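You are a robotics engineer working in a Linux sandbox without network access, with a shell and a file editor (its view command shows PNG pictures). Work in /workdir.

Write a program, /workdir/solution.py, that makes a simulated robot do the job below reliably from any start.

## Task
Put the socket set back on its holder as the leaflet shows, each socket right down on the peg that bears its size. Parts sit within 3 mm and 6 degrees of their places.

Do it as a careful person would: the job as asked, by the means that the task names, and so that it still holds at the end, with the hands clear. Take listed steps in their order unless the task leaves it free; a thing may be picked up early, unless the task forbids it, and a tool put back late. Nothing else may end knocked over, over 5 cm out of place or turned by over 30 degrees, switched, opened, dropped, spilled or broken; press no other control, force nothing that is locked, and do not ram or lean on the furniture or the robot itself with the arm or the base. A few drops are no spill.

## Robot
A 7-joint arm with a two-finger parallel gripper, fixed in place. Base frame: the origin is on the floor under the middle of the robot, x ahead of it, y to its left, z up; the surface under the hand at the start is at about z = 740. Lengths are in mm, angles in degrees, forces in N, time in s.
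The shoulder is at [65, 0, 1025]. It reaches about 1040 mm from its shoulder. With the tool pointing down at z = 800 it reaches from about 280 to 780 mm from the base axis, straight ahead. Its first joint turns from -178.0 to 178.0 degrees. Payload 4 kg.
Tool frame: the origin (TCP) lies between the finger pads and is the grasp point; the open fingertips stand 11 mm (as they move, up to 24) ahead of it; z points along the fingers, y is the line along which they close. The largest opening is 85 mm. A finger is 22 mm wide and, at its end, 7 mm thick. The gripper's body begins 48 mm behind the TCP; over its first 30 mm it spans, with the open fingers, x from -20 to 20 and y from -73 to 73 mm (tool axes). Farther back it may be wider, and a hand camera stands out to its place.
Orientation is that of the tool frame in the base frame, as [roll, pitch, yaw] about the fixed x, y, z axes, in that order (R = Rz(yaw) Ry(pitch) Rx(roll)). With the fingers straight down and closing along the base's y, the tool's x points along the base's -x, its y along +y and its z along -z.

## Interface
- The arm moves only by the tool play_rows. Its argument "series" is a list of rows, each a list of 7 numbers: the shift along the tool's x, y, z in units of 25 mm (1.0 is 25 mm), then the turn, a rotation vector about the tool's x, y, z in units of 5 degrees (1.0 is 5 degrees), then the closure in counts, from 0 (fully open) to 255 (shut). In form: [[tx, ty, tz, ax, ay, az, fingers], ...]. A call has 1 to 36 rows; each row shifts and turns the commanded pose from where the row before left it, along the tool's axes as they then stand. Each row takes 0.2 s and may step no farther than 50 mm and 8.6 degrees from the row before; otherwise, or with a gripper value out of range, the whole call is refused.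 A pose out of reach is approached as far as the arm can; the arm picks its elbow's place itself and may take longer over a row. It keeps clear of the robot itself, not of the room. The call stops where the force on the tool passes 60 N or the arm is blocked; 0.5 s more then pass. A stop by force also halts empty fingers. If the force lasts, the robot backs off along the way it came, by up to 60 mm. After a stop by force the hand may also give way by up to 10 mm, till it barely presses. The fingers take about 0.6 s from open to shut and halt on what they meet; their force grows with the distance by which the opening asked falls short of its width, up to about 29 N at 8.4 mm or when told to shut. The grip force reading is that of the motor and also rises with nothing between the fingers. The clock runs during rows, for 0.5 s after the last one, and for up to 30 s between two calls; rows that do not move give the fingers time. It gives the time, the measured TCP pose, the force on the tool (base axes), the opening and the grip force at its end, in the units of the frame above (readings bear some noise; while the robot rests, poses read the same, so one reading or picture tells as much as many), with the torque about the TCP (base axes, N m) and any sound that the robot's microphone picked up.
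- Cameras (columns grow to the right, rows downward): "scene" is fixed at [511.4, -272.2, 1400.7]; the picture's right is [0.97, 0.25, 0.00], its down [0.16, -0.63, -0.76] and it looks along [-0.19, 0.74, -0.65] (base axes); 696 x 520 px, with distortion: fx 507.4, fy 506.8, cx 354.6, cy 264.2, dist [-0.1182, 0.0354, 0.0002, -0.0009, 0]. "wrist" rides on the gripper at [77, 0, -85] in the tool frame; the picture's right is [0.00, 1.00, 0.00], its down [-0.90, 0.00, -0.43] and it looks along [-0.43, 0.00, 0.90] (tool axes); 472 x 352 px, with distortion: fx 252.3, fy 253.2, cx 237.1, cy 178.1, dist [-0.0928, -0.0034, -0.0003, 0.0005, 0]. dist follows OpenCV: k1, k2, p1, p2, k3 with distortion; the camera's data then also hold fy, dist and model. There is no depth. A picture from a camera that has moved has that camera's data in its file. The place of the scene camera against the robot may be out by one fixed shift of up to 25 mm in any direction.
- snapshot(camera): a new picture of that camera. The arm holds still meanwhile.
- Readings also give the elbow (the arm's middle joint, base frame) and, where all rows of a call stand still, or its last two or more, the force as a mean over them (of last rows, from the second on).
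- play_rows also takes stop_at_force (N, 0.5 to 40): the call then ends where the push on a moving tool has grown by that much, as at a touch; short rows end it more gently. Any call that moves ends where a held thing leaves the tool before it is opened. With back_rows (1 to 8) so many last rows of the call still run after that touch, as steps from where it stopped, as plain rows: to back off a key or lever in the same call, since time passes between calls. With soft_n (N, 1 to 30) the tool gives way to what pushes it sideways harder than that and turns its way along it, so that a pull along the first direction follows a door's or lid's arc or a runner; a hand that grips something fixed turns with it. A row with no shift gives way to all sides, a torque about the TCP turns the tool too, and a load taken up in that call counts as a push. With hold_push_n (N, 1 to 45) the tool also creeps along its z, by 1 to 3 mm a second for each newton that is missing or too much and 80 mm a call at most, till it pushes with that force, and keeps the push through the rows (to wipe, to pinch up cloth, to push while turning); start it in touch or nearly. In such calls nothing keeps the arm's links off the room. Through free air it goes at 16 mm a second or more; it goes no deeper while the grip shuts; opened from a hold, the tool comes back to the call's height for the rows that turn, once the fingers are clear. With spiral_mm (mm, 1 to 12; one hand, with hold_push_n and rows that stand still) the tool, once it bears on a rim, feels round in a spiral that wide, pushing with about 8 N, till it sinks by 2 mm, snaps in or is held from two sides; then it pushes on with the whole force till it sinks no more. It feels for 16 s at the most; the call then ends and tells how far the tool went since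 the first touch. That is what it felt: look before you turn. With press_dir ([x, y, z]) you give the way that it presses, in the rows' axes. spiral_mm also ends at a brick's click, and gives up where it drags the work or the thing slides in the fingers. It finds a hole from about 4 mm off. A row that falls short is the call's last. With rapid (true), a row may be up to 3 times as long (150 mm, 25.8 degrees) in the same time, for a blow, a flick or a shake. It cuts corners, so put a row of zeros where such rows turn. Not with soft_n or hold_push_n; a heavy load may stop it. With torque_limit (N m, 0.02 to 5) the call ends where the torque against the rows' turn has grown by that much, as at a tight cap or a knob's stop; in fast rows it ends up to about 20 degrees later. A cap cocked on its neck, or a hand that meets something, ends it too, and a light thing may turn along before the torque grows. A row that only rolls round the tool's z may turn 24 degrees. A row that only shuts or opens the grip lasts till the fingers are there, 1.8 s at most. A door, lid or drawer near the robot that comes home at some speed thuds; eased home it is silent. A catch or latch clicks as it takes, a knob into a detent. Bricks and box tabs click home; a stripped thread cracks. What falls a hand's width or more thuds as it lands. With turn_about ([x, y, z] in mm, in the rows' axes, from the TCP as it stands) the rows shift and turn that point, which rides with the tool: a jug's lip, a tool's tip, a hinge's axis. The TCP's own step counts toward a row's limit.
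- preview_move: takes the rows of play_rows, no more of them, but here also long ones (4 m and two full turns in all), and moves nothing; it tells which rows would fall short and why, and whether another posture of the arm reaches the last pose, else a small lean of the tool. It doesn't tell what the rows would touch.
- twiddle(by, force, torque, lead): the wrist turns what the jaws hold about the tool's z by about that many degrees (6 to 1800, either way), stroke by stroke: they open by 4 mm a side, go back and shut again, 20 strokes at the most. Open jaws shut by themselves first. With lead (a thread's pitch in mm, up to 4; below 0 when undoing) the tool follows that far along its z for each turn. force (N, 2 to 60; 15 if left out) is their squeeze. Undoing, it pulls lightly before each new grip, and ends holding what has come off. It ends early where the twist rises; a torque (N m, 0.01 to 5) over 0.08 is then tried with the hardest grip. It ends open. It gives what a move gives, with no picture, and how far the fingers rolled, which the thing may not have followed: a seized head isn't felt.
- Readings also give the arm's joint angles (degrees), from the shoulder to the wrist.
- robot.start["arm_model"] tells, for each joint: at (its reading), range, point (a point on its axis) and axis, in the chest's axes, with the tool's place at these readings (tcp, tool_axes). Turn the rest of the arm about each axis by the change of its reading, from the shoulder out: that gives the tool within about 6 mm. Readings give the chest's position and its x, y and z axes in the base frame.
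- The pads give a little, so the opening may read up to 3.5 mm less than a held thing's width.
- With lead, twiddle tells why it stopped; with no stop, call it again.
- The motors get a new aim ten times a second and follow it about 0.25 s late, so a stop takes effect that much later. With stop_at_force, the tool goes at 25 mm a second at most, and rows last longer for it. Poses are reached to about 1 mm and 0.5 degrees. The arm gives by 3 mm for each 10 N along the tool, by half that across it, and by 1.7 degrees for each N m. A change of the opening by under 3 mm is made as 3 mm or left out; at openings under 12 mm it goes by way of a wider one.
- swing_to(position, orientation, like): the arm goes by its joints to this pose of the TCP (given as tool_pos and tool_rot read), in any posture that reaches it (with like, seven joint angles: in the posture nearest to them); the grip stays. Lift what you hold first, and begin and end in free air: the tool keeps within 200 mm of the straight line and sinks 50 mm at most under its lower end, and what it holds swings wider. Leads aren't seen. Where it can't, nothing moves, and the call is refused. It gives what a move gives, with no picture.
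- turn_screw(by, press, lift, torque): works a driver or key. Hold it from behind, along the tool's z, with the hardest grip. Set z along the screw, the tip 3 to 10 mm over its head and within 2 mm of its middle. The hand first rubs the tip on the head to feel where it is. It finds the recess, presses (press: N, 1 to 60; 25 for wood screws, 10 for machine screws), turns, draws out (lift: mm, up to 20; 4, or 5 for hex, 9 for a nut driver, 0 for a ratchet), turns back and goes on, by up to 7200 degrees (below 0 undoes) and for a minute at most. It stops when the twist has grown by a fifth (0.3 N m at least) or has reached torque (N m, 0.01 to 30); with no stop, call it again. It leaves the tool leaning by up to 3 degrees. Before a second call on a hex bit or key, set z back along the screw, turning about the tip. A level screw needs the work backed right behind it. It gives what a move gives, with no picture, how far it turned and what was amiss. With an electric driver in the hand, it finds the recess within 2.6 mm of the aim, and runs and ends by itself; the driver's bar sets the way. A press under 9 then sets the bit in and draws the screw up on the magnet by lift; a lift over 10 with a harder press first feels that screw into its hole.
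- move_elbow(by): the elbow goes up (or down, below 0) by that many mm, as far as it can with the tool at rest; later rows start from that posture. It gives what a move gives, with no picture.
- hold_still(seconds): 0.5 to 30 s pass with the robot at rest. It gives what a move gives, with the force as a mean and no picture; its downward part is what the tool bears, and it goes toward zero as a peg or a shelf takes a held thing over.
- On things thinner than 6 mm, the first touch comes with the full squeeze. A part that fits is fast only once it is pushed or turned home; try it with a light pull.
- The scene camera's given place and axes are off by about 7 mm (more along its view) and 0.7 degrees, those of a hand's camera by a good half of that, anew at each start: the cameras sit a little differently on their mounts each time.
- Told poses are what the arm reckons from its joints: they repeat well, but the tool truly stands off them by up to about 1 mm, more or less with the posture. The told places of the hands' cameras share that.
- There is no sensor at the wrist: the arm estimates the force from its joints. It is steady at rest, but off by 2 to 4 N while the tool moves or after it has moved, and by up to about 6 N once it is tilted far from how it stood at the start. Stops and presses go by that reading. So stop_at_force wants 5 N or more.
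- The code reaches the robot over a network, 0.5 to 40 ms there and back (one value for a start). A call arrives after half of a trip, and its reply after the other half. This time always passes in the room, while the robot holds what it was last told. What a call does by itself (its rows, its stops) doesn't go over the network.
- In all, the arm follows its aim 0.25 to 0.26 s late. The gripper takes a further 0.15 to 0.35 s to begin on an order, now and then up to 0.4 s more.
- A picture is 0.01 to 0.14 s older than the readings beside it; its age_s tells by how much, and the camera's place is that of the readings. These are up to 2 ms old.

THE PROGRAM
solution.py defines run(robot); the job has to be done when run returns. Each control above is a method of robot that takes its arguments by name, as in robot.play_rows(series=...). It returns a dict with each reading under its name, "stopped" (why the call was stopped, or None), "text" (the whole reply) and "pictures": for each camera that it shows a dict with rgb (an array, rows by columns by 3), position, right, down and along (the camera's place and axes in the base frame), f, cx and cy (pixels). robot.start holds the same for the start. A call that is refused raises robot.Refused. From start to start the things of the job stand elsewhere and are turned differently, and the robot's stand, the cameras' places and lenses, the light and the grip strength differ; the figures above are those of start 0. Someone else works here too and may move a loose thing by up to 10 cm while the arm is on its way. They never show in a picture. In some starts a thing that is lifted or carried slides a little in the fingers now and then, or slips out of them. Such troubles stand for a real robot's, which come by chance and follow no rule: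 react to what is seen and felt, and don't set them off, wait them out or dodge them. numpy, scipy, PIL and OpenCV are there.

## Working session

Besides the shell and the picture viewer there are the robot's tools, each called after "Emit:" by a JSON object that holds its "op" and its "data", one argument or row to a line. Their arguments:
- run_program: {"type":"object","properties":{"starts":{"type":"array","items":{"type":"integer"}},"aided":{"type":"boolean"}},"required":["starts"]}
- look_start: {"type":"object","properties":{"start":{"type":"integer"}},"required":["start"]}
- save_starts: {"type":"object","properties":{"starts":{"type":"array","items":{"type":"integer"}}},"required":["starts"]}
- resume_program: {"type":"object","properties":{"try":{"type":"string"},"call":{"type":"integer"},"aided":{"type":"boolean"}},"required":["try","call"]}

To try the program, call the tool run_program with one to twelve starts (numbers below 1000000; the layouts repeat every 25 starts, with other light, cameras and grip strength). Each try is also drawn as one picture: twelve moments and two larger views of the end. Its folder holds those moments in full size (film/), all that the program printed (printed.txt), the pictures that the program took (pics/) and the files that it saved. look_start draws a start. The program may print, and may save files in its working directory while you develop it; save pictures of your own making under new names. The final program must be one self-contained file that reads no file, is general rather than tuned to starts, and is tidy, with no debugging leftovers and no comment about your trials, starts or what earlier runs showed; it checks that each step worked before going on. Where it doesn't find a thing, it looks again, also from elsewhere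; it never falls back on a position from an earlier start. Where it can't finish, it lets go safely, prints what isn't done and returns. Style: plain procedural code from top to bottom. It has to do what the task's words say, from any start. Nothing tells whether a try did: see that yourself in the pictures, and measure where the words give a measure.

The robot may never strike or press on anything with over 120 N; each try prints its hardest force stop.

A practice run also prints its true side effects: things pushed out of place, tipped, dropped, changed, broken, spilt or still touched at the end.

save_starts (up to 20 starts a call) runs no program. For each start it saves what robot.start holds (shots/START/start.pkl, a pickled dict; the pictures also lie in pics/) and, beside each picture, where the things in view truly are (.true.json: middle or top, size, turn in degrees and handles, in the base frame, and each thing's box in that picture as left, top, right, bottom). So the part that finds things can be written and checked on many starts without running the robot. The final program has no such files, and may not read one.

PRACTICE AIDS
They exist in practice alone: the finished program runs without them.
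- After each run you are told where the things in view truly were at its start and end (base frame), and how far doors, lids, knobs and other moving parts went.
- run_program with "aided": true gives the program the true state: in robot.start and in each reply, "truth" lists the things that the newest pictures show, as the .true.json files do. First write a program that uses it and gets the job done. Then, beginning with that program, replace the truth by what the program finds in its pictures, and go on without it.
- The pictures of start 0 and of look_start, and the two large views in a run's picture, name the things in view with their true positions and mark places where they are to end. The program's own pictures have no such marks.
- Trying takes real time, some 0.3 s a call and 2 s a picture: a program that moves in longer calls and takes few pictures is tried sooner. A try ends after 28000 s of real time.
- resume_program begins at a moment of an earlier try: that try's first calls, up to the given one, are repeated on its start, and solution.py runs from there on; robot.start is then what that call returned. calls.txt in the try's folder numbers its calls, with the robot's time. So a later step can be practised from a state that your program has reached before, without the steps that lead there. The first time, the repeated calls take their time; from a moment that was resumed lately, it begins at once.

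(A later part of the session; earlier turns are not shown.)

```bash
cd /workdir && cat src/35_shapes.py src/36_find.py
```

```text
# ---------------------------------------------------------------- the things' shapes, laid over pictures

@functools.cache
def rods(name, whole=True):
    """A thing as round rods in its own frame, which begins at the middle of its foot: (end, other end, radius).

    Unless `whole`, the square that stands out on top of some parts is left off.
    """
    if name in TOOLS:
        return [(np.array(a, float), np.array(b, float), radius) for a, b, radius in TOOLS[name]["rods"]]
    kind, _, width, height, drive = PARTS[name].values()
    steps = {"extension": [(26, width / 2), (height - 14, 8)], "adaptor": [(24, width / 2), (29, 8.5)]}.get(
        kind, [(height, width / 2)])
    if whole and steps[-1][0] < height:
        steps.append((height, 0.62 * drive))
    return [(np.array([0.0, 0, low]), np.array([0.0, 0, high]), radius)
            for (low, _), (high, radius) in zip([(0, 0)] + steps, steps)]


def is_socket(name):
    return name in PARTS and PARTS[name]["kind"] in ("deep", "short", "plug")


def stands(name, pose):
    """Tells whether a thing is a part that stands on one of its ends."""
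    return name in PARTS and abs(pose[1][2, 2]) > 0.9


def long_axis(name, pose):
    return pose[1][:, 0 if name in TOOLS else 2]


def middle_of(name, pose):
    return pose[0] + pose[1][:, 2] * (12 if name in TOOLS else PARTS[name]["height"] / 2)


def top_of(name, pose):
    """The middle of a standing part's upper end; for other things their middle."""
    return middle_of(name, pose) + [0, 0, PARTS[name]["height"] / 2 if stands(name, pose) else 0]


def resting(name, place, floor, yaw, tip=0):
    """The pose of a thing on a level floor with its middle over a place. A part may be tipped by 90 or 180 degrees;
    a lying extension sags onto the end of its shank."""
    if tip == 90 and PARTS[name]["kind"] == "extension":
        (_, knee, thick), (_, end, thin) = rods(name, False)
        tip += bearing([end[2] - knee[2], thick - thin])
    rotation = rot_z(yaw) @ rot_y(tip)
    return (at_height(place - middle_of(name, (0, rotation))[:2], floor - (body_points(name) @ rotation[2]).min()),
            rotation)


def unit(vectors):
    return vectors / np.maximum(np.linalg.norm(vectors, axis=-1, keepdims=True), 1e-9)


def round_contour(shape, eye):
    """Points and directions along the edges of rods that show from an eye; all in the rods' frame."""
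    points, directions = [], []
    for a, b, radius in shape:
        axis = unit(b - a)
        across = np.cross(axis, eye - a)
        side = unit(across + [0, 1e-6, 0])
        normals = heading(np.linspace(0, 360, int(radius * 1.6) + 8, endpoint=False)) @ [side, np.cross(axis, side)]
        for end, facing in ((a, -axis), (b, axis)):
            shows = (facing @ (eye - end) > 0) | (normals @ (eye - end) > radius)
            points.append(end + radius * normals[shows])
            directions.append(np.cross(axis, normals[shows]))
        count = int(np.linalg.norm(b - a) * np.linalg.norm(across) / np.linalg.norm(eye - a) / 4)
        if count and np.linalg.norm(across) > 1.2 * radius:
            lean = radius / np.linalg.norm(across)
            for way in (-1, 1):
                offset = radius * (way * side * np.sqrt(1 - lean ** 2) + lean * np.cross(side, axis))
                points.append(np.linspace(a, b, count + 2)[1:-1] + offset)
                directions.append(np.tile(axis, (count, 1)))
    points, directions = np.concatenate(points), np.concatenate(directions)
    rays = points + np.array([2, 5, 9, 14, 20, 30, 45, 70])[:, None, None] * unit(eye - points)
    hidden = np.zeros(len(points), bool)
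    for a, b, radius in shape:
        along = (rays - a) @ unit(b - a)
        within = np.linalg.norm(np.cross(rays - a, unit(b - a)), axis=2) < radius - 0.5
        hidden |= (within & (along > 0.2) & (along < np.linalg.norm(b - a) - 0.2)).any(0)
    return points[~hidden], directions[~hidden]


def polygon(sides, width, height, per_side=6):
    """Points and directions along a level hexagon (a corner on x) or square (a side across x)."""
    normals = heading(np.repeat(90 + 360 / sides * np.arange(sides), per_side))
    directions = normals @ [[0, 1], [-1, 0]]
    along = np.tile(np.linspace(-0.8, 0.8, per_side), sides)[:, None] * np.tan(np.pi / sides)
    return at_height(width / 2 * (normals + along * directions), height), at_height(directions, 0)


def end_contour(name, top):
    """The hexagon or the square at the top of a part, or the square at its foot."""
    if top:
        return polygon(6 if is_socket(name) else 4, PARTS[name]["drive"], PARTS[name]["height"])
    return polygon(4, SQUARE, 0)


def edge_strength(view, points, directions):
    """How clearly the picture has an edge at each point that runs in its direction; NaN where it shows none of it."""
    pixels = project(view, points)
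    dx, dy = np.moveaxis(unit(project(view, points + directions) - pixels), -1, 0)
    edges = pick(view["edges"], pixels)
    return edges[..., 0] * (dy * dy - dx * dx) - edges[..., 1] * 2 * dx * dy


def match(views, name, pose, trials):
    """How well the edges in the views follow a thing's contour, for each trial.

    A trial changes the pose by a shift and a turn (base axes) and spins the hexagon or square alone.
    """
    turns = Rotation.from_rotvec(trials[:, 3:6], degrees=True).as_matrix() @ pose[1]
    spins = turns @ Rotation.from_euler("z", trials[:, 6:], degrees=True).as_matrix()
    positions = (pose[0] + trials[:, :3])[:, None]
    standing = stands(name, pose)
    total, count = np.zeros((2, 1 + standing, len(trials)))
    for view in views:
        contours = [(*round_contour(rods(name, not standing), (view["position"] - pose[0]) @ pose[1]), turns)]
        if standing:
            contours.append((*end_contour(name, pose[1][2, 2] > 0), spins))
        for i, (points, directions, rotations) in enumerate(contours):
            strength = edge_strength(view, points @ rotations.mT + positions, directions @ rotations.mT)
            total[i] += np.nansum(strength, 1)
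            count[i] += np.isfinite(strength).sum(1)
    return np.exp(np.log(np.maximum(total / (count + 4) + 0.1, 0.02)).mean(0)) - 0.1


def changed(pose, trial):
    return pose[0] + trial[:3], Rotation.from_rotvec(trial[3:6], degrees=True).as_matrix() @ pose[1] @ rot_z(trial[6])


def shift_along(direction):
    return np.pad(direction, (0, 4))


def turn_about(pose, pivot, axis):
    """The trial that turns a pose by a degree about an axis through a point."""
    return np.r_[np.radians(np.cross(axis, pose[0] - pivot)), axis, 0]


def search(views, name, pose, moves, steps):
    """The best pose on a grid, and its match: each of the moves is tried in so many steps, from -1 to 1 times."""
    shares = np.array(list(itertools.product(*(np.linspace(-1, 1, n) for n in np.broadcast_to(steps, len(moves))))))
    trials = shares @ np.array(moves, float)
    scores = match(views, name, pose, trials)
    return changed(pose, trials[scores.argmax()]), scores.max()


# ---------------------------------------------------------------- finding things in many views at once

def level_grid(job, low, high, grain):
    """Base x, y of a grid whose columns and rows run along the holder's u and v."""
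    return from_frame(job["holder"], np.dstack(np.meshgrid(*(np.arange(a, b, grain) for a, b in zip(low, high)))))


def on_plate(job, points, margin=0.0):
    u, v = np.moveaxis(into_frame(job["holder"], points), -1, 0)
    return np.max([PLATE_U[0] - u, u - PLATE_U[1], PLATE_V[0] - v, v - PLATE_V[1]], 0) < margin


def colours(views, grid, z):
    """What each view shows of a grid at a level; NaN where it shows nothing."""
    return np.exp([sample(view, view["tones"], at_height(grid, z)) for view in views]) - 15


def bench_colour(job, views):
    """The bench's warmth and brightness, taken round the holder."""
    grid = level_grid(job, (-180, -250), (480, 90), 6)
    seen = colours(views, grid, TABLE)[:, ~on_plate(job, grid, 5)]
    seen = seen[np.isfinite(seen[..., 0])]
    return np.median((seen[:, 0] - seen[:, 2]) / (seen[:, 0] + seen[:, 2] + 1)), np.median(seen)


def bare_share(job, views, grid):
    """For each place, the share of the views of it that show the bare bench; 1 where there is none."""
    seen = colours(views, grid, TABLE)
    warm, bright = job["bench colour"]
    other = (abs((seen[..., 0] - seen[..., 2]) / (seen[..., 0] + seen[..., 2] + 1) - warm) > 0.05)
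    other |= seen.mean(-1) < 0.3 * bright
    return (1 - other.sum(0) / np.maximum(np.isfinite(seen[..., 0]).sum(0), 1)).astype(np.float32)


def metal_share(job, views, points):
    """For each point, the share of the views that show metal or the plug socket's band there: not the bench, the plate
    or its pegs."""
    red, green, blue = np.moveaxis(np.exp([sample(view, view["tones"], points) for view in views]) - 15, -1, 0)
    warm, bright = job["bench colour"]
    colder = warm - (red - blue) / (red + blue + 1)
    metal = np.where((red + green + blue < bright) | (red > 1.6 * green), 1, np.clip(colder / 0.04 - 0.6, 0, 1))
    return np.nansum(metal * (colder < 0.28), 0) / (np.isfinite(red).sum(0) + 0.1)


def find_leaflet(job, grid, bare, grain):
    """The level frame in the middle of the leaflet's lower edge, or None."""
    offsets = np.dstack(np.meshgrid(*[np.arange(-90, 91) * grain] * 2))
    behind = into_frame(job["holder"], grid)[..., 1] > PLATE_V[1] + 10
    best, best_score = None, 0.55
    for yaw in range(-25, 26):
        u, v = np.moveaxis(into_frame(np.array([0, 0, yaw]), offsets), -1, 0)
        inside = (abs(u) < LEAFLET_WIDTH / 2) & (v > 0) & (v < 24)
        around = (abs(u) < LEAFLET_WIDTH / 2 + 24) & (abs(v) < 24) & ~inside
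        scores = cv2.filter2D(bare, -1, (around / around.sum() - inside / inside.sum()).astype(np.float32)) * behind
        if scores.max() > best_score:
            best, best_score = np.r_[grid.reshape(-1, 2)[scores.argmax()], job["holder"][2] + yaw], scores.max()
    return best


def map_bench(job, views):
    """Notes the leaflet, the rims of other big things on the bench, and the places that are well inside its edges."""
    grain = 3.0
    grid = level_grid(job, (-460, -420), (660, 280), grain)
    job["bench colour"] = bench_colour(job, views)
    bare = bare_share(job, views, grid)
    leaflet = find_leaflet(job, grid, bare, grain)
    if leaflet is None:
        return False
    job["leaflet"] = leaflet, LEAFLET_WIDTH / 2 + 5
    seen = np.isfinite(colours(views, grid, TABLE)[..., 0]).any(0)
    bench = cv2.morphologyEx(((bare > 0.5) & seen).astype(np.uint8), cv2.MORPH_OPEN, np.ones((7, 7)))
    cv2.fillConvexPoly(bench, cv2.convexHull(cv2.findNonZero(bench)), 1)
    u, v = np.moveaxis(into_frame(leaflet, grid), -1, 0)
    open_bench = (bench > 0) & ~on_plate(job, grid, 6) & ((v < -6) | (abs(u) > LEAFLET_WIDTH / 2 + 6))
    covered = cv2.morphologyEx((bare < 0.4).astype(np.uint8), cv2.MORPH_CLOSE, np.ones((7, 7))) & open_bench
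    big = cv2.morphologyEx(covered, cv2.MORPH_OPEN, np.ones((25, 25)))
    job["clutter"] = grid[(big > 0) & (cv2.erode(big, np.ones((3, 3))) == 0)][::2]
    job["bench"] = dict(grid=grid, grain=grain, **{
        area: grain * cv2.distanceTransform(mask.astype(np.uint8), cv2.DIST_L2, 5)
        for area, mask in (("whole", bench), ("open", open_bench & (big == 0)))})
    return True


def inset(job, points, area="open"):
    """How far places lie inside the "whole" bench, or inside the "open" bench beside the plate and other big things."""
    bench = job["bench"]
    cells = (into_frame(job["holder"], points) - into_frame(job["holder"], bench["grid"][0, 0])) / bench["grain"]
    return pick(bench[area], cells, 0.0)


def focus(views, grid, z):
    """The mean of the views' edges on a grid at a level: only what lies at that level stays sharp."""
    total, count = 0, 0.7
    for view in views:
        tones = sample(view, view["tones"], at_height(grid, z))
        total = total + edge_map(tones, 2 / GRAIN, 0.03 * GRAIN)
        count = count + np.isfinite(tones[..., :1])
    return (total / count).astype(np.float32)


def response(edges, kernel):
    """How well a grid's edges follow a kernel, whose angles are twice those of its edges; 0 where it isn't free."""
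    field, free = edges
    return free * (cv2.filter2D(field[..., 0], -1, kernel.real) + cv2.filter2D(field[..., 1], -1, kernel.imag))


def kernel_places(reach):
    steps = np.arange(-int(reach / GRAIN) - 3, int(reach / GRAIN) + 4) * GRAIN
    return steps + 1j * steps[:, None]


def ring_strength(edges, radius):
    places = kernel_places(radius)
    weights = np.exp(-(abs(places) - radius) ** 2 / 1.3)
    return response(edges, weights / weights.sum() * np.exp(2j * np.angle(places)))


def dabs(points):
    """For each point a soft dab on a kernel, along the last axis."""
    points = points[:, :2] @ [1, 1j]
    weights = np.exp(-abs(kernel_places(abs(points).max())[..., None] - points) ** 2 / 4)
    return weights / weights.sum((0, 1))


def outline_strength(edges, points, directions):
    return response(edges, dabs(points) @ -(directions[:, :2] @ [1, 1j]) ** 2 / len(points))


@functools.cache
def section(name):
    """Points on a part's lengthwise section and round it, with weights that give the mean within less that without."""
    inside, outside = [], []
    for a, b, radius in rods(name):
        for z in np.arange(a[2] + 3, b[2] - 2, 5):
            inside += [(0, y, z) for y in np.linspace(3 - radius, radius - 3, 4)]
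            outside += [(0, y, z) for y in (-radius - 5, radius + 5)]
    outside += [(0, y, z) for y in np.linspace(-7, 7, 5) for z in (-6, PARTS[name]["height"] + 6)]
    return np.array(inside + outside), np.r_[np.full(len(inside), 1 / len(inside)),
                                             np.full(len(outside), -1 / len(outside))]


def peaks(scores, grid, count):
    """The places of the highest peaks of a map."""
    tops = (scores == cv2.dilate(scores, np.ones((31, 31)))) & (scores > 0.12)
    return grid[tops][np.argsort(-scores[tops])[:count]]


def views_of(views, point, count=8):
    """The nearest of the views that show a point."""
    showing = [view for view in views if np.isfinite(sample(view, view["tones"], point[None])).all()]
    return sorted(showing, key=lambda view: np.linalg.norm(view["position"] - point))[:count]


def finish_agrees(job, views, name, points):
    """From 1 downwards: how well points on a part are as grey, and as black or as bright, as that part should be."""
    seen = np.exp([sample(view, view["tones"], points) for view in views]) - 15
    seen = seen[np.isfinite(seen[..., 0])]
    if not len(seen):
        return 0.5
    warm, bright = job["bench colour"]
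    grey = np.mean(abs((seen[:, 0] - seen[:, 2]) / (seen[:, 0] + seen[:, 2] + 10) - warm + 0.05) < 0.17)
    shade = np.median(seen) / bright
    black = PARTS[name]["kind"] in ("deep", "adaptor")
    return (1 - np.clip((shade - 0.45) / 0.3 if black else (0.42 - shade) / 0.2, 0, 1) / 2) * min(1, grey / 0.7)


def fit_standing(job, views, name, pose, reach, steps=5):
    """The pose and the match of a part that stands within `reach` of a pose, turned any way."""
    half_turn = 30 if is_socket(name) and pose[1][2, 2] > 0 else 45
    pose, _ = search(views, name, pose, [reach * SHIFT_X, reach * SHIFT_Y, half_turn * 5 / 6 * SPIN], (steps, steps, 6))
    fine = 1.3 * reach / (steps - 1)
    pose, score = search(views, name, pose, [fine * SHIFT_X, fine * SHIFT_Y, half_turn / 6 * SPIN], 3)
    kind, _, width, height, drive = PARTS[name].values()
    radius, z = {"extension": (9.7, 26), "adaptor": (10, 24)}.get(kind, (width / 4 + 0.28 * drive, height))
    rim = at_height(radius * heading(np.arange(0, 360, 20)), z * (pose[1][2, 2] > 0))
    return pose, score * finish_agrees(job, views, name, placed(rim, pose))


def fit_lying(views, name, pose, reach, propped=0.0):
    """The pose and the match of a thing that lies within `reach` of a pose, and up to `propped` higher or lower."""
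    per_mm = np.degrees(1 / (110 if name in TOOLS else max(PARTS[name]["height"] / 2, 30)))
    for scale in (1, 0.4, 0.15):
        along, pivot = long_axis(name, pose), middle_of(name, pose)
        across = unit(np.cross(UP, along))
        moves = [reach * shift_along(across), reach * per_mm * turn_about(pose, pivot, UP)]
        pose, _ = search(views, name, pose, scale * np.array(moves), 9)
        if propped:
            moves = [propped * SHIFT_Z, propped * per_mm * turn_about(pose, pivot, across), 2 * shift_along(across)]
            pose, _ = search(views, name, pose, scale * np.array(moves), (7, 7, 3))
        pose, score = search(views, name, pose, [1.5 * scale * reach * shift_along(along)], 17)
    return pose, score


def floor_at(job, place):
    return np.where(on_plate(job, place), PLATE, TABLE)


def settle_lying(job, views, name, place, yaw, reach):
    """The pose and the match of a thing that lies near a place: flat, unless the plate or its pegs prop it up."""
    pose, score = fit_lying(views, name, resting(name, place, floor_at(job, place), yaw, 90 * (name in PARTS)), reach)
    if on_plate(job, placed(body_points(name), pose)).any():
        propped, propped_score = fit_lying(views, name, raised(pose, 4), 4, 7)
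        body = placed(body_points(name), propped)
        if (floor_at(job, body) - body[:, 2]).max() < 3 and propped_score > 1.1 * score:
            pose, score = propped, propped_score
    if name in TOOLS:
        return pose, score
    points, weights = placed(section(name)[0], pose), section(name)[1]
    filled = metal_share(job, views, points) @ weights
    return pose, (score + filled) * 0.46 * finish_agrees(job, views, name, points[weights > 0])


def standing_parts(job, views, name, grid, edges, tips):
    """(pose, match) for each place where the edges hint at a part standing, tipped by one of `tips`."""
    kind, _, width, height, drive = PARTS[name].values()
    rings = {"extension": [(height, 6.8), (25, 10.8), (25, 8)], "adaptor": [(height, 5.3), (25, 11.3)]}.get(
        kind, [(height, width / 2), (height, 0.525 * drive)])
    for tip in tips:
        strength = np.mean([ring_strength(edges(z), radius) for z, radius in rings], 0)
        for spot in peaks(strength, grid, 14 if kind == "extension" else 9):
            pose = resting(name, spot, floor_at(job, spot), 0, tip)
            showing = views_of(views, top_of(name, pose), 6)
            if len(showing) > 1:
                yield fit_standing(job, showing, name, pose, 2.4)
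        rings = [(height, width / 2), (height, 7.2)]


def lying_parts(job, views, name, grid, edges, metal):
    """(pose, match) for each place where the edges and the metal hint at a part lying on its side."""
    flat = resting(name, [0, 0], 0, 0, 90)
    outline, directions = round_contour(rods(name), (900 * UP - flat[0]) @ flat[1])
    points, weights = section(name)
    level = edges(PARTS[name]["width"] / 2)
    yaws = np.arange(0, 180 if is_socket(name) else 360, min(10, 450 / PARTS[name]["height"]))
    strengths = np.array([outline_strength(level, placed(outline, pose), directions @ pose[1].T)
                          + level[1] * cv2.filter2D(metal, -1, dabs(placed(points, pose)) @ weights) - 0.3
                          for pose in (turned(flat, 0 * UP, yaw) for yaw in yaws)])
    for *spot, yaw in peaks(strengths.max(0), np.dstack([grid, yaws[strengths.argmax(0)]]), 8):
        showing = views_of(views, at_height(spot, PLATE), 6)
        if len(showing) > 1:
            yield settle_lying(job, showing, name, np.array(spot), job["holder"][2] + yaw, 5)


def covers(name, pose, points, margin):
    """Tells which places are within a margin of a thing, as seen from above."""
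    return np.any([np.hypot(points[..., 0] - x, points[..., 1] - y) < radius + margin
                   for x, y, radius, _ in posts_of(name, pose)], 0)


def find_parts(job, views, names, fallen):
    """Poses of the named parts: upright on the bench or, if `fallen`, any way and also on the plate."""
    grid = level_grid(job, BENCH_LOW, BENCH_HIGH, GRAIN)
    plate = on_plate(job, grid)
    metal = fallen and np.concatenate([metal_share(job, views, at_height(rows, floor_at(job, rows) + 10))
                                       for rows in np.array_split(grid, 6)]).astype(np.float32)
    free = (inset(job, grid) > 0) | (fallen & on_plate(job, grid, 15))
    for name, pose in job["places"].items():
        free[free] = ~covers(name, pose, grid[free], 6)
    level = functools.cache(lambda z: focus(views, grid, z))

    def edges(height):
        on_bench = level(TABLE + height)
        return (np.where(plate[..., None], level(PLATE + height + 3), on_bench) if fallen else on_bench), free

    found = []
    for name in names:
        fits = [*standing_parts(job, views, name, grid, edges, (0, 180) if fallen and is_socket(name) else (0,)),
                *(lying_parts(job, views, name, grid, edges, metal) if fallen else [])]
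        found += [(score, name, pose) for pose, score in fits if score > FOUND]
    things, poses, scores = [], {}, np.zeros((len(names), len(found)))
    for score, name, pose in sorted(found, key=lambda fit: -fit[0]):
        same = [i for i, (other, place) in enumerate(things) if covers(other, place, middle_of(name, pose), 7)
                or covers(name, pose, middle_of(other, place), 7)]
        cell = names.index(name), min(same, default=len(things))
        things += [] if same else [(name, pose)]
        if cell not in poses:
            poses[cell], scores[cell] = pose, score
    return {names[cell[0]]: poses[cell] for cell in zip(*linear_sum_assignment(-scores)) if cell in poses}


def find_tool(job, views, name):
    """The pose of a tool, found by its handle's colour, or None."""
    grid = level_grid(job, BENCH_LOW, BENCH_HIGH, 2.0)
    seen = colours(views, grid, TABLE + 13)
    mean = np.nansum(seen, 0) / np.maximum(np.isfinite(seen).sum(0), 1) + 5
    channel = TOOLS[name]["channel"]
    tint = np.log(mean[..., channel] / mean[..., 1]) + (channel - 1) * job["bench colour"][0]
    mask = cv2.morphologyEx((tint > TOOLS[name]["tint"]).astype(np.uint8), cv2.MORPH_OPEN, np.ones((5, 5)))
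    count, labels = cv2.connectedComponents(mask)
    start, end, radius = rods(name)[-1]
    best, best_score = None, FOUND
    for label in range(1, count):
        middle, sides, angle = cv2.minAreaRect(grid[labels == label].astype(np.float32))
        if abs(max(sides) - (end - start)[0]) > 25 or min(sides) > 2 * radius + 16:
            continue
        showing = views_of(views, at_height(middle, PLATE), 6)
        for yaw in angle + 90 * (sides[1] > sides[0]) + np.array([0, 180]):
            pose, score = settle_lying(job, showing, name, middle - heading(yaw) * (start + end)[0] / 2, yaw, 8)
            if score > best_score:
                best, best_score = pose, score
    return best
```

```bash
cd /workdir && cat src/40_room.py src/50_motion.py
```

```text
# ---------------------------------------------------------------- room for the hand

def tip_ahead(opening):
    """How far the fingertips stand ahead of the TCP."""
    return np.sqrt(57.5 ** 2 - (opening / 2 - 5.5) ** 2) - 33


@functools.cache
def hand_points(opening):
    """Points on the outside of the hand, in the tool frame."""
    tip, face = tip_ahead(opening), opening / 2
    boxes = [  # one half of the hand: x from, x to, y from, y to, z from, z to, spacing
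        (-11, 11, face, face + 7.5, tip - 38, tip, 3.7),
        (-9, 9, face + 7, face + 12.5, tip - 38, tip - 6, 4.5),
        (-17.5, 17.5, face, face + 18, tip - 60, tip - 36, 6),
        (-14, 14, face + 18, face + 31, tip - 66, tip - 42, 6),
        (-18, 18, 10, 55 + 0.22 * opening, -100, tip - 60, 9),
        (-20, 20, 0, 45, -100, -48, 10),
        (-38, 38, 0, 38, -310, -100, 15),
        (-58, -30, 0, 25, -126, -86, 10),
        (35, 102, 0, 17, -130, -95, 10),
        (58, 102, 0, 17, -118, -70, 9),
        (0, 82, 0, 48, -174, -143, 14)]
    points = []
    for *limits, spacing in boxes:
        low, high = np.array(limits[::2], float), np.array(limits[1::2], float)
        steps = [np.linspace(a, b, 1 + int(np.ceil((b - a) / spacing))) for a, b in zip(low, high)]
        grid = np.stack(np.meshgrid(*steps), -1).reshape(-1, 3)
        points.append(grid[((grid == low) | (grid == high)).any(1)])
    points = np.concatenate(points)
    return np.concatenate([points, points * [1, -1, 1]]).astype(np.float32)


@functools.cache
def body_points(name):
    """Points on the outside of a thing, in its own frame."""
    points = []
    for a, b, radius in rods(name):
        across = np.cross(unit(b - a), [0, 1, 0])
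        ring = radius * heading(np.arange(0, 360, 30)) @ [across, [0, 1, 0]]
        points += [middle + ring for middle in np.linspace(a, b, 2 + int(np.linalg.norm(b - a) / 12))]
    return np.concatenate(points).astype(np.float32)


def posts_of(name, pose):
    """A thing as upright round posts: rows of x, y, radius and top."""
    rows = []
    for a, b, radius in rods(name):
        a, b = pose[0] + pose[1] @ a, pose[0] + pose[1] @ b
        level = np.linalg.norm((b - a)[:2])
        if level < 3:
            rows.append((*b[:2], radius, max(a[2], b[2]) + 14 * (name in TOOLS)))
        else:
            rows += [(x, y, radius, z + radius) for x, y, z in np.linspace(a, b, 2 + int(level / 5))]
    return rows


def posts(job, without=None):
    """All that stands on the bench, as posts."""
    rows = [(*xy, 8.5, PLATE + PEG_HEIGHT) for xy in from_frame(job["holder"], PEGS)]
    rows += [(*xy, 3, PLATE + CRADLE_HEIGHT) for xy in from_frame(job["holder"], CRADLE_WALLS)]
    rows += [(*xy, 5, TABLE + CLUTTER_HEIGHT) for xy in job["clutter"]]
    for name, pose in job["places"].items():
        if name != without:
            rows += posts_of(name, pose)
    return np.array(rows, np.float32)


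def clearance(job, points, obstacles):
    """The least distance from base points to the posts, the bench, the plate and the leaflet."""
    x, y, z = points.T
    middle = points.mean(0)[:2]
    span = np.hypot(x - middle[0], y - middle[1]).max()
    near = obstacles[(np.linalg.norm(obstacles[:, :2] - middle, axis=1) < span + 60) & (obstacles[:, 3] > z.min() - 40)]
    u, v = into_frame(job["holder"], points).T
    gaps = [z - TABLE, np.max([z - PLATE, PLATE_U[0] - u, u - PLATE_U[1], PLATE_V[0] - v, v - PLATE_V[1]], 0)]
    if len(near):
        low = points[z < near[:, 3].max() + 40]
        beside = np.hypot(low[:, :1] - near[:, 0], low[:, 1:2] - near[:, 1]) - near[:, 2]
        above = low[:, 2:] - near[:, 3]
        gaps.append(np.where((beside > 0) & (above > 0), np.hypot(beside, above), np.maximum(beside, above)))
    frame, half_width = job["leaflet"]
    u, v = into_frame(frame, points).T
    in_front = heading(LEAFLET_LEAN) @ [-v, z - TABLE]
    gaps.append(np.max([in_front, z - LEAFLET_TOP, abs(u) - half_width], 0) - 5)
    return min(40.0, *(gap.min() for gap in gaps))


def placed(points, pose):
    return points @ pose[1].T.astype(np.float32) + pose[0].astype(np.float32)


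def ceiling(job):
    """The level above which the hand is clear of the loose things, wherever somebody may have put them."""
    waiting = [PARTS[name]["height"] for name in PARTS if name not in job["done"] and name != job["held"]]
    return TABLE + max(waiting + [45]) + 14


# ---------------------------------------------------------------- moving

def tool_pose(job):
    reading = job["reading"]
    return (np.array(reading["tool_pos"], float),
            Rotation.from_euler("xyz", reading["tool_rot"], degrees=True).as_matrix())


def difference(start, end):
    """The shift and the turn from one pose to another, in the first one's axes."""
    return start[1].T @ (end[0] - start[0]), Rotation.from_matrix(start[1].T @ end[1]).as_rotvec(degrees=True)


def between(start, end, share):
    shift, turn = difference(start, end)
    return start[0] + start[1] @ shift * share, start[1] @ Rotation.from_rotvec(turn * share, degrees=True).as_matrix()


def line(start, end, step=40.0):
    """The poses of a straight move, a row apart, without the first."""
    shift, turn = difference(start, end)
    count = int(np.ceil(max(np.linalg.norm(shift) / step, np.linalg.norm(turn) / 7.5, 1e-6)))
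    return [between(start, end, (i + 1) / count) for i in range(count)]


def play(job, poses, **options):
    """Plays one call's rows through the poses. Tells whether it ran without a stop."""
    closure = float(np.clip(round((OPEN - job["opening"]) * 255 / OPEN), 0, 255))
    rows = [[*map(float, shift / 25), *map(float, turn / 5), closure]
            for shift, turn in map(difference, [job["aim"]] + poses, poses)]
    try:
        job["reading"] = job["robot"].play_rows(series=rows, **options)
    except job["robot"].Refused:
        return False
    job["aim"] = tool_pose(job) if job["reading"]["stopped"] else poses[-1]
    return not job["reading"]["stopped"]


def follow(job, poses, opening=None, **options):
    """Goes through the poses in free air. Tells whether the hand came to the last one."""
    if opening is not None:
        job["opening"] = opening
    for first in range(0, len(poses), 36):
        if not play(job, poses[first:first + 36], **options):
            return False
        shift, turn = difference(job["aim"], tool_pose(job))
        if np.linalg.norm(shift) > 12 or np.linalg.norm(turn) > 4:
            job["aim"] = tool_pose(job)
            return False
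    job["aim"] = between(job["aim"], tool_pose(job), 0.25)
    return True


def move(job, pose, opening=None, step=40.0, **options):
    return follow(job, line(job["aim"], pose, step), opening, **options)


def set_fingers(job, opening):
    """Opens or shuts the hand where it is."""
    job["opening"] = opening
    if not play(job, [job["aim"]]):
        play(job, [job["aim"]])


def within_reach(pose):
    """The pose, drawn towards the robot or pushed away from it as far as the elbow and the wrist need."""
    wrist = wrist_of(pose)
    radius = np.hypot(*wrist[:2])
    folded, stretched, upright = np.sqrt(np.maximum(
        np.array([268.0, 724.0, FOREARM]) ** 2 - (wrist[2] - np.array([0, 0, UPPER_ARM])) ** 2, 50 ** 2))
    allowed = np.clip(radius, max(folded, upright + 30), stretched)
    joints = posture((pose[0] + at_height(wrist[:2], 0) * (allowed / radius - 1), pose[1]))
    joints[5] = min(joints[5], 112.9)
    return pose_of(joints)


def column(pose, rise):
    """A pose and those straight above it, as far as the arm can keep to that."""
    return [pose] + [within_reach(raised(pose, by)) for by in np.linspace(0, rise, 1 + int(np.ceil(rise / 40)))[1:]]


def through(corners, step):
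    """The poses of straight moves from corner to corner, without the first."""
    return [pose for a, b in itertools.pairwise(corners) for pose in line(a, b, step)]


def swing(job, goal, like):
    """Goes by the joints to a pose in free air, in the posture given. Tells whether the hand came there."""
    try:
        job["reading"] = job["robot"].swing_to(
            position=goal[0].tolist(), like=like.tolist(),
            orientation=Rotation.from_matrix(goal[1]).as_euler("xyz", degrees=True).tolist())
    except job["robot"].Refused:
        return False
    job["aim"] = tool_pose(job) if job["reading"]["stopped"] else goal
    return not job["reading"]["stopped"]


def joint_steps(start, end, step):
    """Postures from one to another, at most `step` apart in each joint, without the first."""
    return np.linspace(start, end, 2 + int(abs(end - start).max() / step))[1:]


def route(job, goal, opening):
    """The columns of poses over the hand and over a goal, high enough to swing from the one to the other."""
    points = hand_points(round(max(job["reading"]["opening"], opening) / 5) * 5)[::2]
    if job["held"]:
        points = np.concatenate([points, placed(body_points(job["held"]), job["grip"])])
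    obstacles, start, floor = posts(job), job["aim"], ceiling(job)
    twist = job["reading"]["joint angles"] - posture(start)
    level, best, best_room = min(start[0][2], goal[0][2]), None, -np.inf
    while best is None or (best_room < 12 and level < 1130):
        up, down = (column(pose, max(0.0, level - pose[0][2])) for pose in (start, goal))
        across = [up[-1], *map(pose_of, joint_steps(posture(up[-1]) + twist, posture(down[-1]), 4))]
        room = min(min(clearance(job, spots, obstacles), spots[:, 2].min() - floor + 14)
                   for spots in (placed(points, pose) for pose in across))
        if room > best_room + 1:
            best, best_room = (up, down), room
        level += np.clip(14 - room, 10, 40)
    return best


def travel(job, goal, opening=None):
    """Goes straight up as far as needed, across above all things and straight down to a pose in free air.

    The way across is made by the joints, which keeps the elbow up and the wrist away from its stops.
    """
    opening = job["opening"] if opening is None else opening
    up, down = route(job, goal, opening)
    step = 20 if job["held"] else 38
    if len(up) > 1 or opening != job["opening"]:
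        if not follow(job, through(up, step) or up, opening):
            return False
    for joints in joint_steps(np.array(job["reading"]["joint angles"]), posture(down[-1]), 50):
        if not swing(job, pose_of(joints), joints):
            return False
    return len(down) == 1 or follow(job, through(down[::-1], step))


def back_off(job, by=70.0):
    """Goes straight up, as far as the arm can of that."""
    follow(job, through(column(job["aim"], by), 20))


def bear_down(job, tool, force, pivot=None, steer=0.6, beyond=2.0):
    """Lowers the hand towards a pose in short steps, until it pushes with `force` or is `beyond` the pose, and eases
    off again. Gives how far above the pose the hand came to rest.

    Under load the arm yields sideways, so each step steers it back. With a pivot, the hand rocks about the vertical
    through it while the way down is hard.
    """
    at_rest, last, rocked = np.array(job["reading"]["ft_force"]), np.inf, 0
    for _ in range(26):
        off, push = tool_pose(job)[0] - tool[0], job["reading"]["ft_force"] - at_rest
        stuck, last = last - off[2] < 0.3, off[2]
        rock = pivot is not None and stuck and push[2] > 8 and off[2] > 1.5 and rocked < 4
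        if off[2] < -beyond or (stuck and push[2] > force - 1.5 and not rock):
            break
        down = np.clip((force - push[2]) / 2, 0, 3)
        aim = job["aim"][0] + np.r_[push[:2] / 8 - steer * off[:2], -down], tool[1]
        rocked += rock
        rocking = [turned(aim, pivot, side * (1 + 1.5 * rocked)) for side in (1, 1, 0, -1, -1)] if rock else []
        if not play(job, rocking + [aim]):
            break
    left = tool_pose(job)[0][2] - tool[0][2]
    move(job, (tool_pose(job)[0], tool[1]), step=8)
    return left


def look_out(job, turn):
    """Brings the hand high over the bench at a bearing from the robot, with the elbow up."""
    if job["aim"][0][2] < 1085:
        back_off(job, 1090 - job["aim"][0][2])
    goal = at_height(SHOULDER[:2] + 430 * heading(turn), 1110), hand(turn, 25)
    swing(job, goal, posture(goal))


def snapshot(job):
    view = prepared(job["robot"].snapshot(camera="wrist")["pictures"]["wrist"])
    return with_edges(corrected(view, job["mount"]), job["reading"]["opening"])


def look_at(job, target, distance, lean=0.0, side=0.0):
    """Takes a picture of a point from this far. The line of sight leans by `lean`, and comes from the far side of
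    the point as the robot sees it, turned by about `side`."""
    obstacles, points = posts(job), hand_points(OPEN)[::2]
    best, best_cost = None, np.inf
    for turn, tilt in itertools.product(sorted(range(-150, 151, 15), key=lambda a: abs(a - side)), range(-10, 46, 5)):
        off_axis = lean - CAMERA_LEAN + tilt
        cost = abs(off_axis) / 6 + abs(turn - side) / (4 if lean else 12)
        if not -21 <= off_axis <= 13 or cost >= best_cost:
            continue
        rotation = hand(outwards(target) + turn, tilt)
        back = at_height(heading(lean)[1] * heading(outwards(target) + turn), heading(lean)[0])
        wanted = target + distance * back - rotation @ CAMERA_AT
        rise = max(0.0, ceiling(job) - placed(points, (wanted, rotation))[:, 2].min())
        for extra in (0, 20, 40, 70, 100):
            pose = within_reach((wanted + back / back[2] * (rise + extra), rotation))
            if joint_room(pose) > 0 and clearance(job, placed(points, pose), obstacles) > 14:
                cost += (rise + extra) / 4 + np.linalg.norm(np.cross(pose[0] - wanted, back)) / 1.5
                if cost < best_cost:
                    best, best_cost = pose, cost
                break
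    if best is not None:
        travel(job, best, OPEN)
    return snapshot(job)


def look_from(job, target, distance, lean, direction):
    """Takes a picture of a point from the side that lies in a direction of the base frame."""
    side = wrap(direction - outwards(target))
    return look_at(job, target, distance, *((lean, side) if abs(side) < 100 else (-lean, wrap(side - 180))))
```

```bash
cd /workdir && cat src/55_look.py src/60_grasp.py
```

```text
# ---------------------------------------------------------------- looking for things

def view_from_above(job, place, distance=350, lean=0.0, side=0.0):
    """A picture of a place on the bench, given in the holder's frame."""
    return look_at(job, at_height(from_frame(job["holder"], place), TABLE), distance, lean, side)


def scan_bench(job, shift=0.0):
    return [view_from_above(job, (u + shift, v - shift / 2))
            for i, u in enumerate((-230, -85, 60, 205, 350, 495)) for v in (-310, -150, 30)[::(-1) ** i]]


def locate_holder(job):
    """Finds the holder roughly: from the room's camera, else by looking round from high up."""
    frame = spot_holder(prepared(job["robot"].start["pictures"]["scene"]))
    if frame is None:
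        frame = spot_holder(prepared(job["robot"].snapshot(camera="scene")["pictures"]["scene"]))
    for turn in np.arange(5) * 35 - 30:
        if frame is not None:
            break
        look_out(job, turn)
        frame = spot_holder(snapshot(job))
    return frame


def find_missing(job, views, fallen):
    """Notes where the things are that have no known place, as far as the views show them."""
    for name in set(TOOLS) - set(job["places"]):
        pose = find_tool(job, views, name)
        if pose is not None:
            job["places"][name] = pose
    names = [name for name in PARTS if name not in job["places"]]
    if names:
        job["places"].update(find_parts(job, views, names, fallen))


def survey(job):
    """Measures the hand camera's mount, the holder and the bench, and finds the things. Tells whether it could."""
    look_out(job, outwards(job["aim"][0]))
    job["holder"] = locate_holder(job)
    if job["holder"] is None:
        return False
    job["leaflet"] = np.r_[from_frame(job["holder"], [150, 70]), job["holder"][2]], 350
    views = []
    for shift in (0, 50):
        for side, lean, distance in ((45, 25, 330), (120, 20, 300), (-120, 20, 300), (-45, 0, 300)):
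            views.append(view_from_above(job, (150 + shift, -50 - shift), distance, lean, side))
        views += scan_bench(job, shift)
        fit = next(filter(None, (calibrate(views, depth * np.eye(6)[2]) for depth in (0, 15, -15))), None)
        if fit is not None:
            job["holder"] = fit[1]
            true_views = [corrected(view, fit[0]) for view in views]
            if map_bench(job, true_views):
                job["mount"] = fit[0]
                find_missing(job, true_views, False)
                return True
    return False


def still_there(job, views, name):
    """Tells whether the views leave it likely that a thing is where it was last seen."""
    pose = job["places"][name]
    showing = views_of(views, top_of(name, pose), 3)
    if not showing:
        return True
    if stands(name, pose):
        return fit_standing(job, showing, name, pose, 2.4)[1] > 0.25
    return search(showing, name, pose, [2 * SHIFT_X, 2 * SHIFT_Y], 5)[1] > 0.25


def take_stock(job, near=None, views=()):
    """Looks round a point and over the whole bench for the things that are not where they were."""
    views = list(views)
    if near is not None:
        views += [view_from_above(job, np.clip(into_frame(job["holder"], near) + step, BENCH_LOW + 60,
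                                               BENCH_HIGH - [60, 180]), 290)
                  for step in ((0, 0), (90, 60), (90, -100), (-90, -100), (-90, 60))]
    job["scans"] += 1
    views += scan_bench(job, 35 * (job["scans"] % 3 - 1))
    for name in set(job["places"]) - job["done"]:
        if not still_there(job, views, name):
            del job["places"][name]
    find_missing(job, views, True)


def square_scores(views, pose):
    """How clearly the rim of the square at the bottom of a socket shows, for each of the three ways it can lie."""
    scores = []
    for turn in (0, 60, 120):
        rotation = pose[1] @ rot_z(turn)
        inner, rim = (placed(polygon(4, width, 12, 8)[0], (pose[0], rotation)) for width in (10.4, 12.7))
        directions = polygon(4, 10.4, 12, 8)[1] @ rotation.T
        scores.append(np.mean([np.nan_to_num(edge_strength(view, inner, directions) + np.mean(
            sample(view, view["tones"], rim) - sample(view, view["tones"], inner), -1)) for view in views]))
    return np.array(scores)


def measure_standing(job, name):
    """Close views of a standing part and its exact pose, which is None if that part does not stand there."""
    pose = job["places"][name]
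    views = [look_at(job, top_of(name, pose), 135, 25, side) for side in (45, -45)]
    pose, score = fit_standing(job, views, name, pose, 5, 9)
    if on_plate(job, pose[0]):
        pose, _ = search(views, name, pose, [3 * SHIFT_X, 3 * SHIFT_Y, 10 * SHIFT_Z], (7, 7, 11))
        pose, score = fit_standing(job, views, name, pose, 2)
    if score < 0.5 * FOUND:
        return views, None
    views.append(look_at(job, top_of(name, pose), 120, 0, -30))
    place, floor = pose[0][:2], top_of(name, pose)[2] - PARTS[name]["height"]
    expected = name, 180 * (pose[1][2, 2] < 0)
    rivals = {(other, 0) for other in set(PARTS) - job["done"]
              if abs(PARTS[other]["height"] - PARTS[name]["height"]) < 13} | {(name, 180 * is_socket(name)), expected}
    fits = {(other, tip): fit_standing(job, views, other, resting(other, place, floor, 0, tip), 1.6)
            for other, tip in rivals}
    other, tip = max(fits, key=lambda rival: fits[rival][1] + 0.08 * (rival == expected))
    pose, score = fits[other, tip]
    if score < FOUND:
        return views, None
    if other != name:
        job["places"][other] = pose
        return views, None
    for scale in (1, 0.4):
        pose, _ = search(views, name, pose, [0.6 * scale * SHIFT_X, 0.6 * scale * SHIFT_Y, 4 * scale * SPIN], 5)
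    if tip or not is_socket(name):
        return views, pose
    for side in (15, 60, -75):
        views.append(look_at(job, top_of(name, pose), 120, 0, side))
        scores = square_scores(views[2:], pose)
        if np.diff(np.sort(scores))[-1] > 0.35:
            break
    return views, (pose[0], pose[1] @ rot_z(60 * scores.argmax()))


def reversed_part(name, pose):
    """The pose of a part that lies in the same place, end for end."""
    return composed(pose, (PARTS[name]["height"] * UP, rot_y(180)))


def figures_score(views, name, pose):
    """How clearly a socket's size is written near its top, in white on black or in black on chrome."""
    kind, _, width, height, _ = PARTS[name].values()
    low, high, sign = (height - 15, height - 6, 1) if kind == "deep" else (height - 15.5, height - 7, -1)
    normals = at_height(heading(np.arange(0, 360, 4)), 0)
    bands = np.linspace([low - 6, low, high + 1], [low - 1.5, high, high + 3.5], 8, axis=1)
    points = placed(width / 2 * normals[:, None, None] + bands[..., None] * UP, pose)
    marks = []
    for view in views:
        below, on, above = sign * sample(view, view["tones"], points).mean((2, 3)).T
        facing = normals @ pose[1].T @ unit(view["position"] - middle_of(name, pose)) > 0.55
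        marks.append(np.where(facing, np.clip(on - np.maximum(below, above), 0, 0.4), np.nan))
    marks = np.array(marks)[:, np.isfinite(marks).sum(0) > 1]
    return np.nanmedian(marks, 0).sum() if marks.size else 0.0


def ends_score(views, name, pose):
    """How clearly the hexagon and the square of a lying socket show at the ends where the pose has them."""
    height, score = PARTS[name]["height"], 0.0
    for top in (True, False):
        points, directions = end_contour(name, top)
        turns = [pose[1] @ rot_z(turn) for turn in np.linspace(0, 60 if top else 90, 9)[1:]]
        facing = [view for view in views
                  if unit(view["position"] - placed(height * top * UP, pose)) @ pose[1][:, 2] * (2 * top - 1) > 0.3]
        score += max(sum(np.nan_to_num(edge_strength(view, placed(points, (pose[0], turn)), directions @ turn.T)).mean()
                         for view in facing) for turn in turns)
    return score


def measure_lying(job, name):
    """Close views of a lying thing and its exact pose, which is None if it does not lie there."""
    pose = job["places"][name]
    middle, along = middle_of(name, pose), long_axis(name, pose)
    if name in TOOLS:
        views = [look_at(job, middle + shift * along, 190, lean, side)
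                 for shift, lean, side in ((-50, 20, 60), (0, 0, 0), (50, 20, -60))]
    else:
        views = [look_from(job, middle, 150, lean, bearing(along) + side)
                 for lean, side in ((40, 0), (25, 90), (40, 180), (25, 270))]
    rolled, _ = search(views, name, pose, [20 * shift_along(unit(np.cross(UP, along)))], 21)
    pose, score = max((settle_lying(job, views, name, middle_of(name, rolled)[:2], bearing(along) + turn, 6)
                       for turn in ((0,) if name in TOOLS else (0, 180))), key=lambda fit: fit[1])
    if score < FOUND:
        return views, None
    if is_socket(name):
        pose = max(pose, reversed_part(name, pose),
                   key=lambda each: ends_score(views, name, each) + figures_score(views, name, each) / 2)
    return views, pose


def measure(job, name):
    return (measure_standing if stands(name, job["places"][name]) else measure_lying)(job, name)


def inspect(job, name):
    """Measures a thing from close by and checks those round it. Tells whether it was found."""
    for _ in range(4):
        if name not in job["places"]:
            take_stock(job)
            continue
        views, pose = measure(job, name)
        if pose is None:
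            take_stock(job, job["places"].pop(name)[0], views)
            continue
        job["places"][name] = pose
        views.append(look_at(job, middle_of(name, pose), 300))
        moved = [other for other, place in job["places"].items()
                 if other not in job["done"] and np.linalg.norm(place[0] - pose[0]) < 230
                 and not still_there(job, views[-1:] if other == name else views, other)]
        if moved:
            take_stock(job, job["places"][moved[0]][0], views[-1:])
        if job["places"].get(name) is pose:
            return True
    return False


# ---------------------------------------------------------------- choosing grips and places

def width_at(name, along):
    """A thing's greatest diameter under a pad, at this place along its length."""
    axis = 0 if name in TOOLS else 2
    return max(2 * radius for a, b, radius in rods(name) if a[axis] - 13 < along < b[axis] + 13)


def grips(name, pose):
    """How a thing may go between the pads, best first: (point in its own frame, width, the hand's yaws)."""
    lengthwise = bearing(long_axis(name, pose)) + np.array([0, 180])
    if name in TOOLS:
        return [(np.array([x, 0, 14.0]), width_at(name, x), lengthwise) for x in TOOLS[name]["grips"]]
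    kind, _, _, height, _ = PARTS[name].values()
    if stands(name, pose):
        z = {"extension": height - 35, "adaptor": 21}.get(kind, height - 13 if pose[1][2, 2] > 0 else 13)
        return [(z * UP, width_at(name, z), bearing(pose[1][:, 0]) + np.arange(0, 360, 7.5))]
    across = [(z * UP, width_at(name, z), lengthwise) for z in height * np.array([0.58, 0.75, 0.4, 0.2])]
    by_the_ends = [(height / 2 * UP + shift * pose[1][:, 1] @ pose[1], height, lengthwise + 90) for shift in (0, 4, -4)]
    return across + by_the_ends * (height < OPEN - 8)


def pose_cost(job, pose, openings, obstacles, rock=0.0, pivot=None):
    """What speaks against bringing the hand down to a pose, and rocking it a little there; inf if it can't be done.

    The margins are wider while a grip is planned than once the thing is in the hand.
    """
    slack = 2.0 if job["held"] else 0.0
    room, tilt = min(joint_room(pose), joint_room(raised(pose, 50))), yaw_and_tilt(pose[1])[1]
    if room < -slack or abs(tilt) > 71 + slack or abs(pose[1][2, 1]) > 0.1:
        return np.inf
    poses = [turned(pose, pivot, angle) for angle in (-rock, rock)] if rock else [pose]
    gap = min(clearance(job, placed(hand_points(round(opening)), each), obstacles)
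              for each in poses for opening in openings)
    if gap < 1.2 - slack / 2:
        return np.inf
    return 24 / min(gap, 10) + max(0, 12 - room) / 3 + max(0, abs(posture(pose)[6]) - 80) / 20 + abs(tilt) / 16


def tried_before(job, tool):
    """How often the hand has gone for a thing in much this pose."""
    return sum(np.linalg.norm(tool[0] - other[0]) < 10 and np.trace(tool[1].T @ other[1]) > 2.85
               for other in job["tried"])


def grasps(job, name, tilt, purpose):
    """The ways to take a thing where it is with the hand at a tilt, as (cost, tool pose, width, opening).

    A thin part that is to be laid down is taken with the corners of the pads, so that it meets the bench first.
    """
    pose, obstacles, options = job["places"][name], posts(job, name), []
    own = np.array(posts_of(name, pose), np.float32)
    aside = np.sign(tilt) * max(0.0, 17 - PARTS[name]["width"] / 2) if purpose == "lie" and stands(name, pose) else 0
    for rank, (point, width, yaws) in enumerate(grips(name, pose)):
        palm = hand_points(round(width))
        palm = palm[palm[:, 2] < -45]
        for yaw in yaws:
            rotation = hand(yaw, tilt)
            between_pads = placed(point, pose) - at_height(aside * heading(yaw), 0)
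            for penalty, margin, lift in ((0, 7, 0), (3, 4, 0), (4, 6, 3), (6, 4, 3), (9, 2.5, 4.5), (9, 5, 6.5)):
                tool = between_pads + lift * UP - rotation[:, 2] * (tip_ahead(width) - 11), rotation
                opening = min(width + 2 * margin, OPEN)
                cost = pose_cost(job, tool, (opening, width), obstacles)
                if cost < np.inf and clearance(job, placed(palm, tool), own) > 2:
                    options.append((cost + penalty + 1.5 * rank + 8 * tried_before(job, tool), tool, width, opening))
                if cost < 8 or joint_room(tool) < 0:
                    break
    return sorted(options, key=lambda option: option[0])


def home(job, name, turn=0):
    """The pose in which a thing sits right on the holder."""
    place = TOOLS[name]["home"] if name in TOOLS else PEGS[PARTS[name]["peg"]]
    return at_height(from_frame(job["holder"], place), PLATE), rot_z(job["holder"][2] + turn)


def free_spots(job, name, near):
    """A few places on the open bench, well within reach and away from its edges, with the most room round them."""
    places, obstacles = job["bench"]["grid"][::5, ::5].reshape(-1, 2), posts(job, name)
    places = places[(inset(job, places) > 35) & (inset(job, places, "whole") > 65)]
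    room = np.min([inset(job, places) + 25, inset(job, places, "whole") - 25,
                   (np.linalg.norm(places[:, None] - obstacles[:, :2], axis=2) - obstacles[:, 2]).min(1)], 0)
    worth = (np.minimum(room, 100) - np.maximum(abs(np.linalg.norm(places - SHOULDER[:2], axis=1) - 510) - 70, 0) / 2
             - np.linalg.norm(places - near[:2], axis=1) / 20)
    spots = []
    for place in places[np.argsort(-worth)]:
        if len(spots) < 8 and all(np.linalg.norm(place - spot) > 55 for spot in spots):
            spots.append(place)
    return spots


def goals(job, name, grip, purpose, spots):
    """Where a thing that is held at `grip` may go: to its "home", or to "stand" or "lie" on one of the spots."""
    if purpose == "home":
        return [home(job, name, turn) for turn in range(0, 90 if name in TOOLS else 360, 90)]
    x, y, z = long_axis(name, grip)
    if abs(y) > 0.5:
        tilt = 0
    else:
        tilt = wrap(90 - bearing([x, -z])) if purpose == "stand" else wrap(-bearing([x, -z]) - 15, 180) + 15
    poses = []
    for spot, turn in itertools.product(spots, range(-120, 121, 30)):
        rotation = hand(outwards(spot) + turn, tilt) @ grip[1]
        axis = long_axis(name, (0, rotation))
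        level = resting(name, spot, TABLE, 0, 90 * (purpose == "lie" and name in PARTS))
        pose = middle_of(name, level) - middle_of(name, (0, rotation)), rotation
        suits = axis[2] > 0.99 if purpose == "stand" else name in TOOLS or abs(axis[:2] @ heading(outwards(spot))) < 0.6
        if suits and inset(job, placed(body_points(name), pose)).min() > 15:
            poses.append(pose)
    return poses


def best_goal(job, name, grip, width, purpose, spots=()):
    """(cost, goal) for the best of a held thing's goals; the cost is inf if the hand can bring it to none."""
    best, obstacles = (np.inf, None), posts(job, name)
    rock = 5 * (purpose == "home" and name in PARTS)
    for goal in goals(job, name, grip, purpose, spots):
        cost = pose_cost(job, composed(goal, inverse(grip)), (width + 7,), obstacles, rock, goal[0])
        if purpose != "home" and cost < best[0]:
            body = placed(body_points(name), goal)
            gap = (np.linalg.norm(body[:, None, :2] - obstacles[:, :2], axis=2) - obstacles[:, 2]).min()
            cost += 200 / min(gap, 80) - 2.5 if gap > 15 else np.inf
        if cost < best[0]:
            best = cost, goal
    return best


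def plan_grasp(job, name, purpose):
    """The best (tool pose, width, opening) for taking a thing so that the purpose can be served, or None."""
    best, best_cost, spots = None, np.inf, free_spots(job, name, job["places"][name][0])
    for tilt in (0, 5, 10, -10, 15, 20, -20, 28, -28, 35, -35, 42, 55, 62):
        for cost, tool, width, opening in grasps(job, name, tilt, purpose)[:48]:
            if cost + 2.4 >= best_cost:
                break
            cost += best_goal(job, name, composed(inverse(tool), job["places"][name]), width, purpose, spots)[0]
            if cost < best_cost:
                best, best_cost = (tool, width, opening), cost
        if best_cost < 6.5 + abs(tilt) / 8:
            break
    return best


# ---------------------------------------------------------------- taking and carrying things

def holding(job):
    return abs(job["reading"]["opening"] - job["width"] + 0.5) < 3.5


def let_go(job, opening):
    set_fingers(job, min(opening, OPEN))
    job["held"] = None
    back_off(job, 45)


def seen_in_hand(job):
    """Where the hand's camera shows the top of the held part: how far, across its sight, from where it should be."""
    name, view, tool = job["held"], snapshot(job), tool_pose(job)
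    pose = start = composed(tool, job["grip"])
    across = np.cross(tool[1][:, 1], unit(top_of(name, pose) - view["position"]))
    for scale in (1, 0.15):
        pose, _ = search([view], name, pose, [9 * scale * shift_along(across), 5 * scale * SPIN,
                                              (0.5 + scale) * shift_along(tool[1][:, 1])], (19, 3, 5))
    return (pose[0] - start[0]) @ across


def take(job, name, tool, width, opening):
    """Grips a thing at a planned pose. Tells whether it is in the hand."""
    pose = job["places"][name]
    job["tried"].append(tool)
    above = max(top for _, _, _, top in posts_of(name, pose)) - tool[0][2] + 45
    if not travel(job, raised(tool, above), opening):
        back_off(job)
        return False
    if not still_there(job, [snapshot(job)], name):
        return False
    if not move(job, tool, step=10, stop_at_force=12):
        back_off(job)
        return False
    set_fingers(job, SHUT)
    if abs(job["reading"]["opening"] - width + 0.5) > (3.5 if name in TOOLS or stands(name, pose) else 6):
        let_go(job, opening)
        return False
    job.update(held=name, grip=composed(inverse(tool_pose(job)), pose), width=job["reading"]["opening"] + 0.5,
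               spots=free_spots(job, name, pose[0]))
    del job["places"][name]
    return True


def kept(job):
    """Tells whether the thing is still in the hand. If it has slipped out, it is looked for once it lies still."""
    if holding(job):
        return True
    job["held"] = None
    job["reading"] = job["robot"].hold_still(seconds=3)
    take_stock(job, tool_pose(job)[0])
    return False


def carry(job, goal, above):
    """Brings the held thing over a goal. Tells whether it came there."""
    for _ in range(2):
        arrived = travel(job, raised(composed(goal, inverse(job["grip"])), above))
        if not kept(job) or arrived:
            return job["held"] is not None
        back_off(job, 40)
    return False
```

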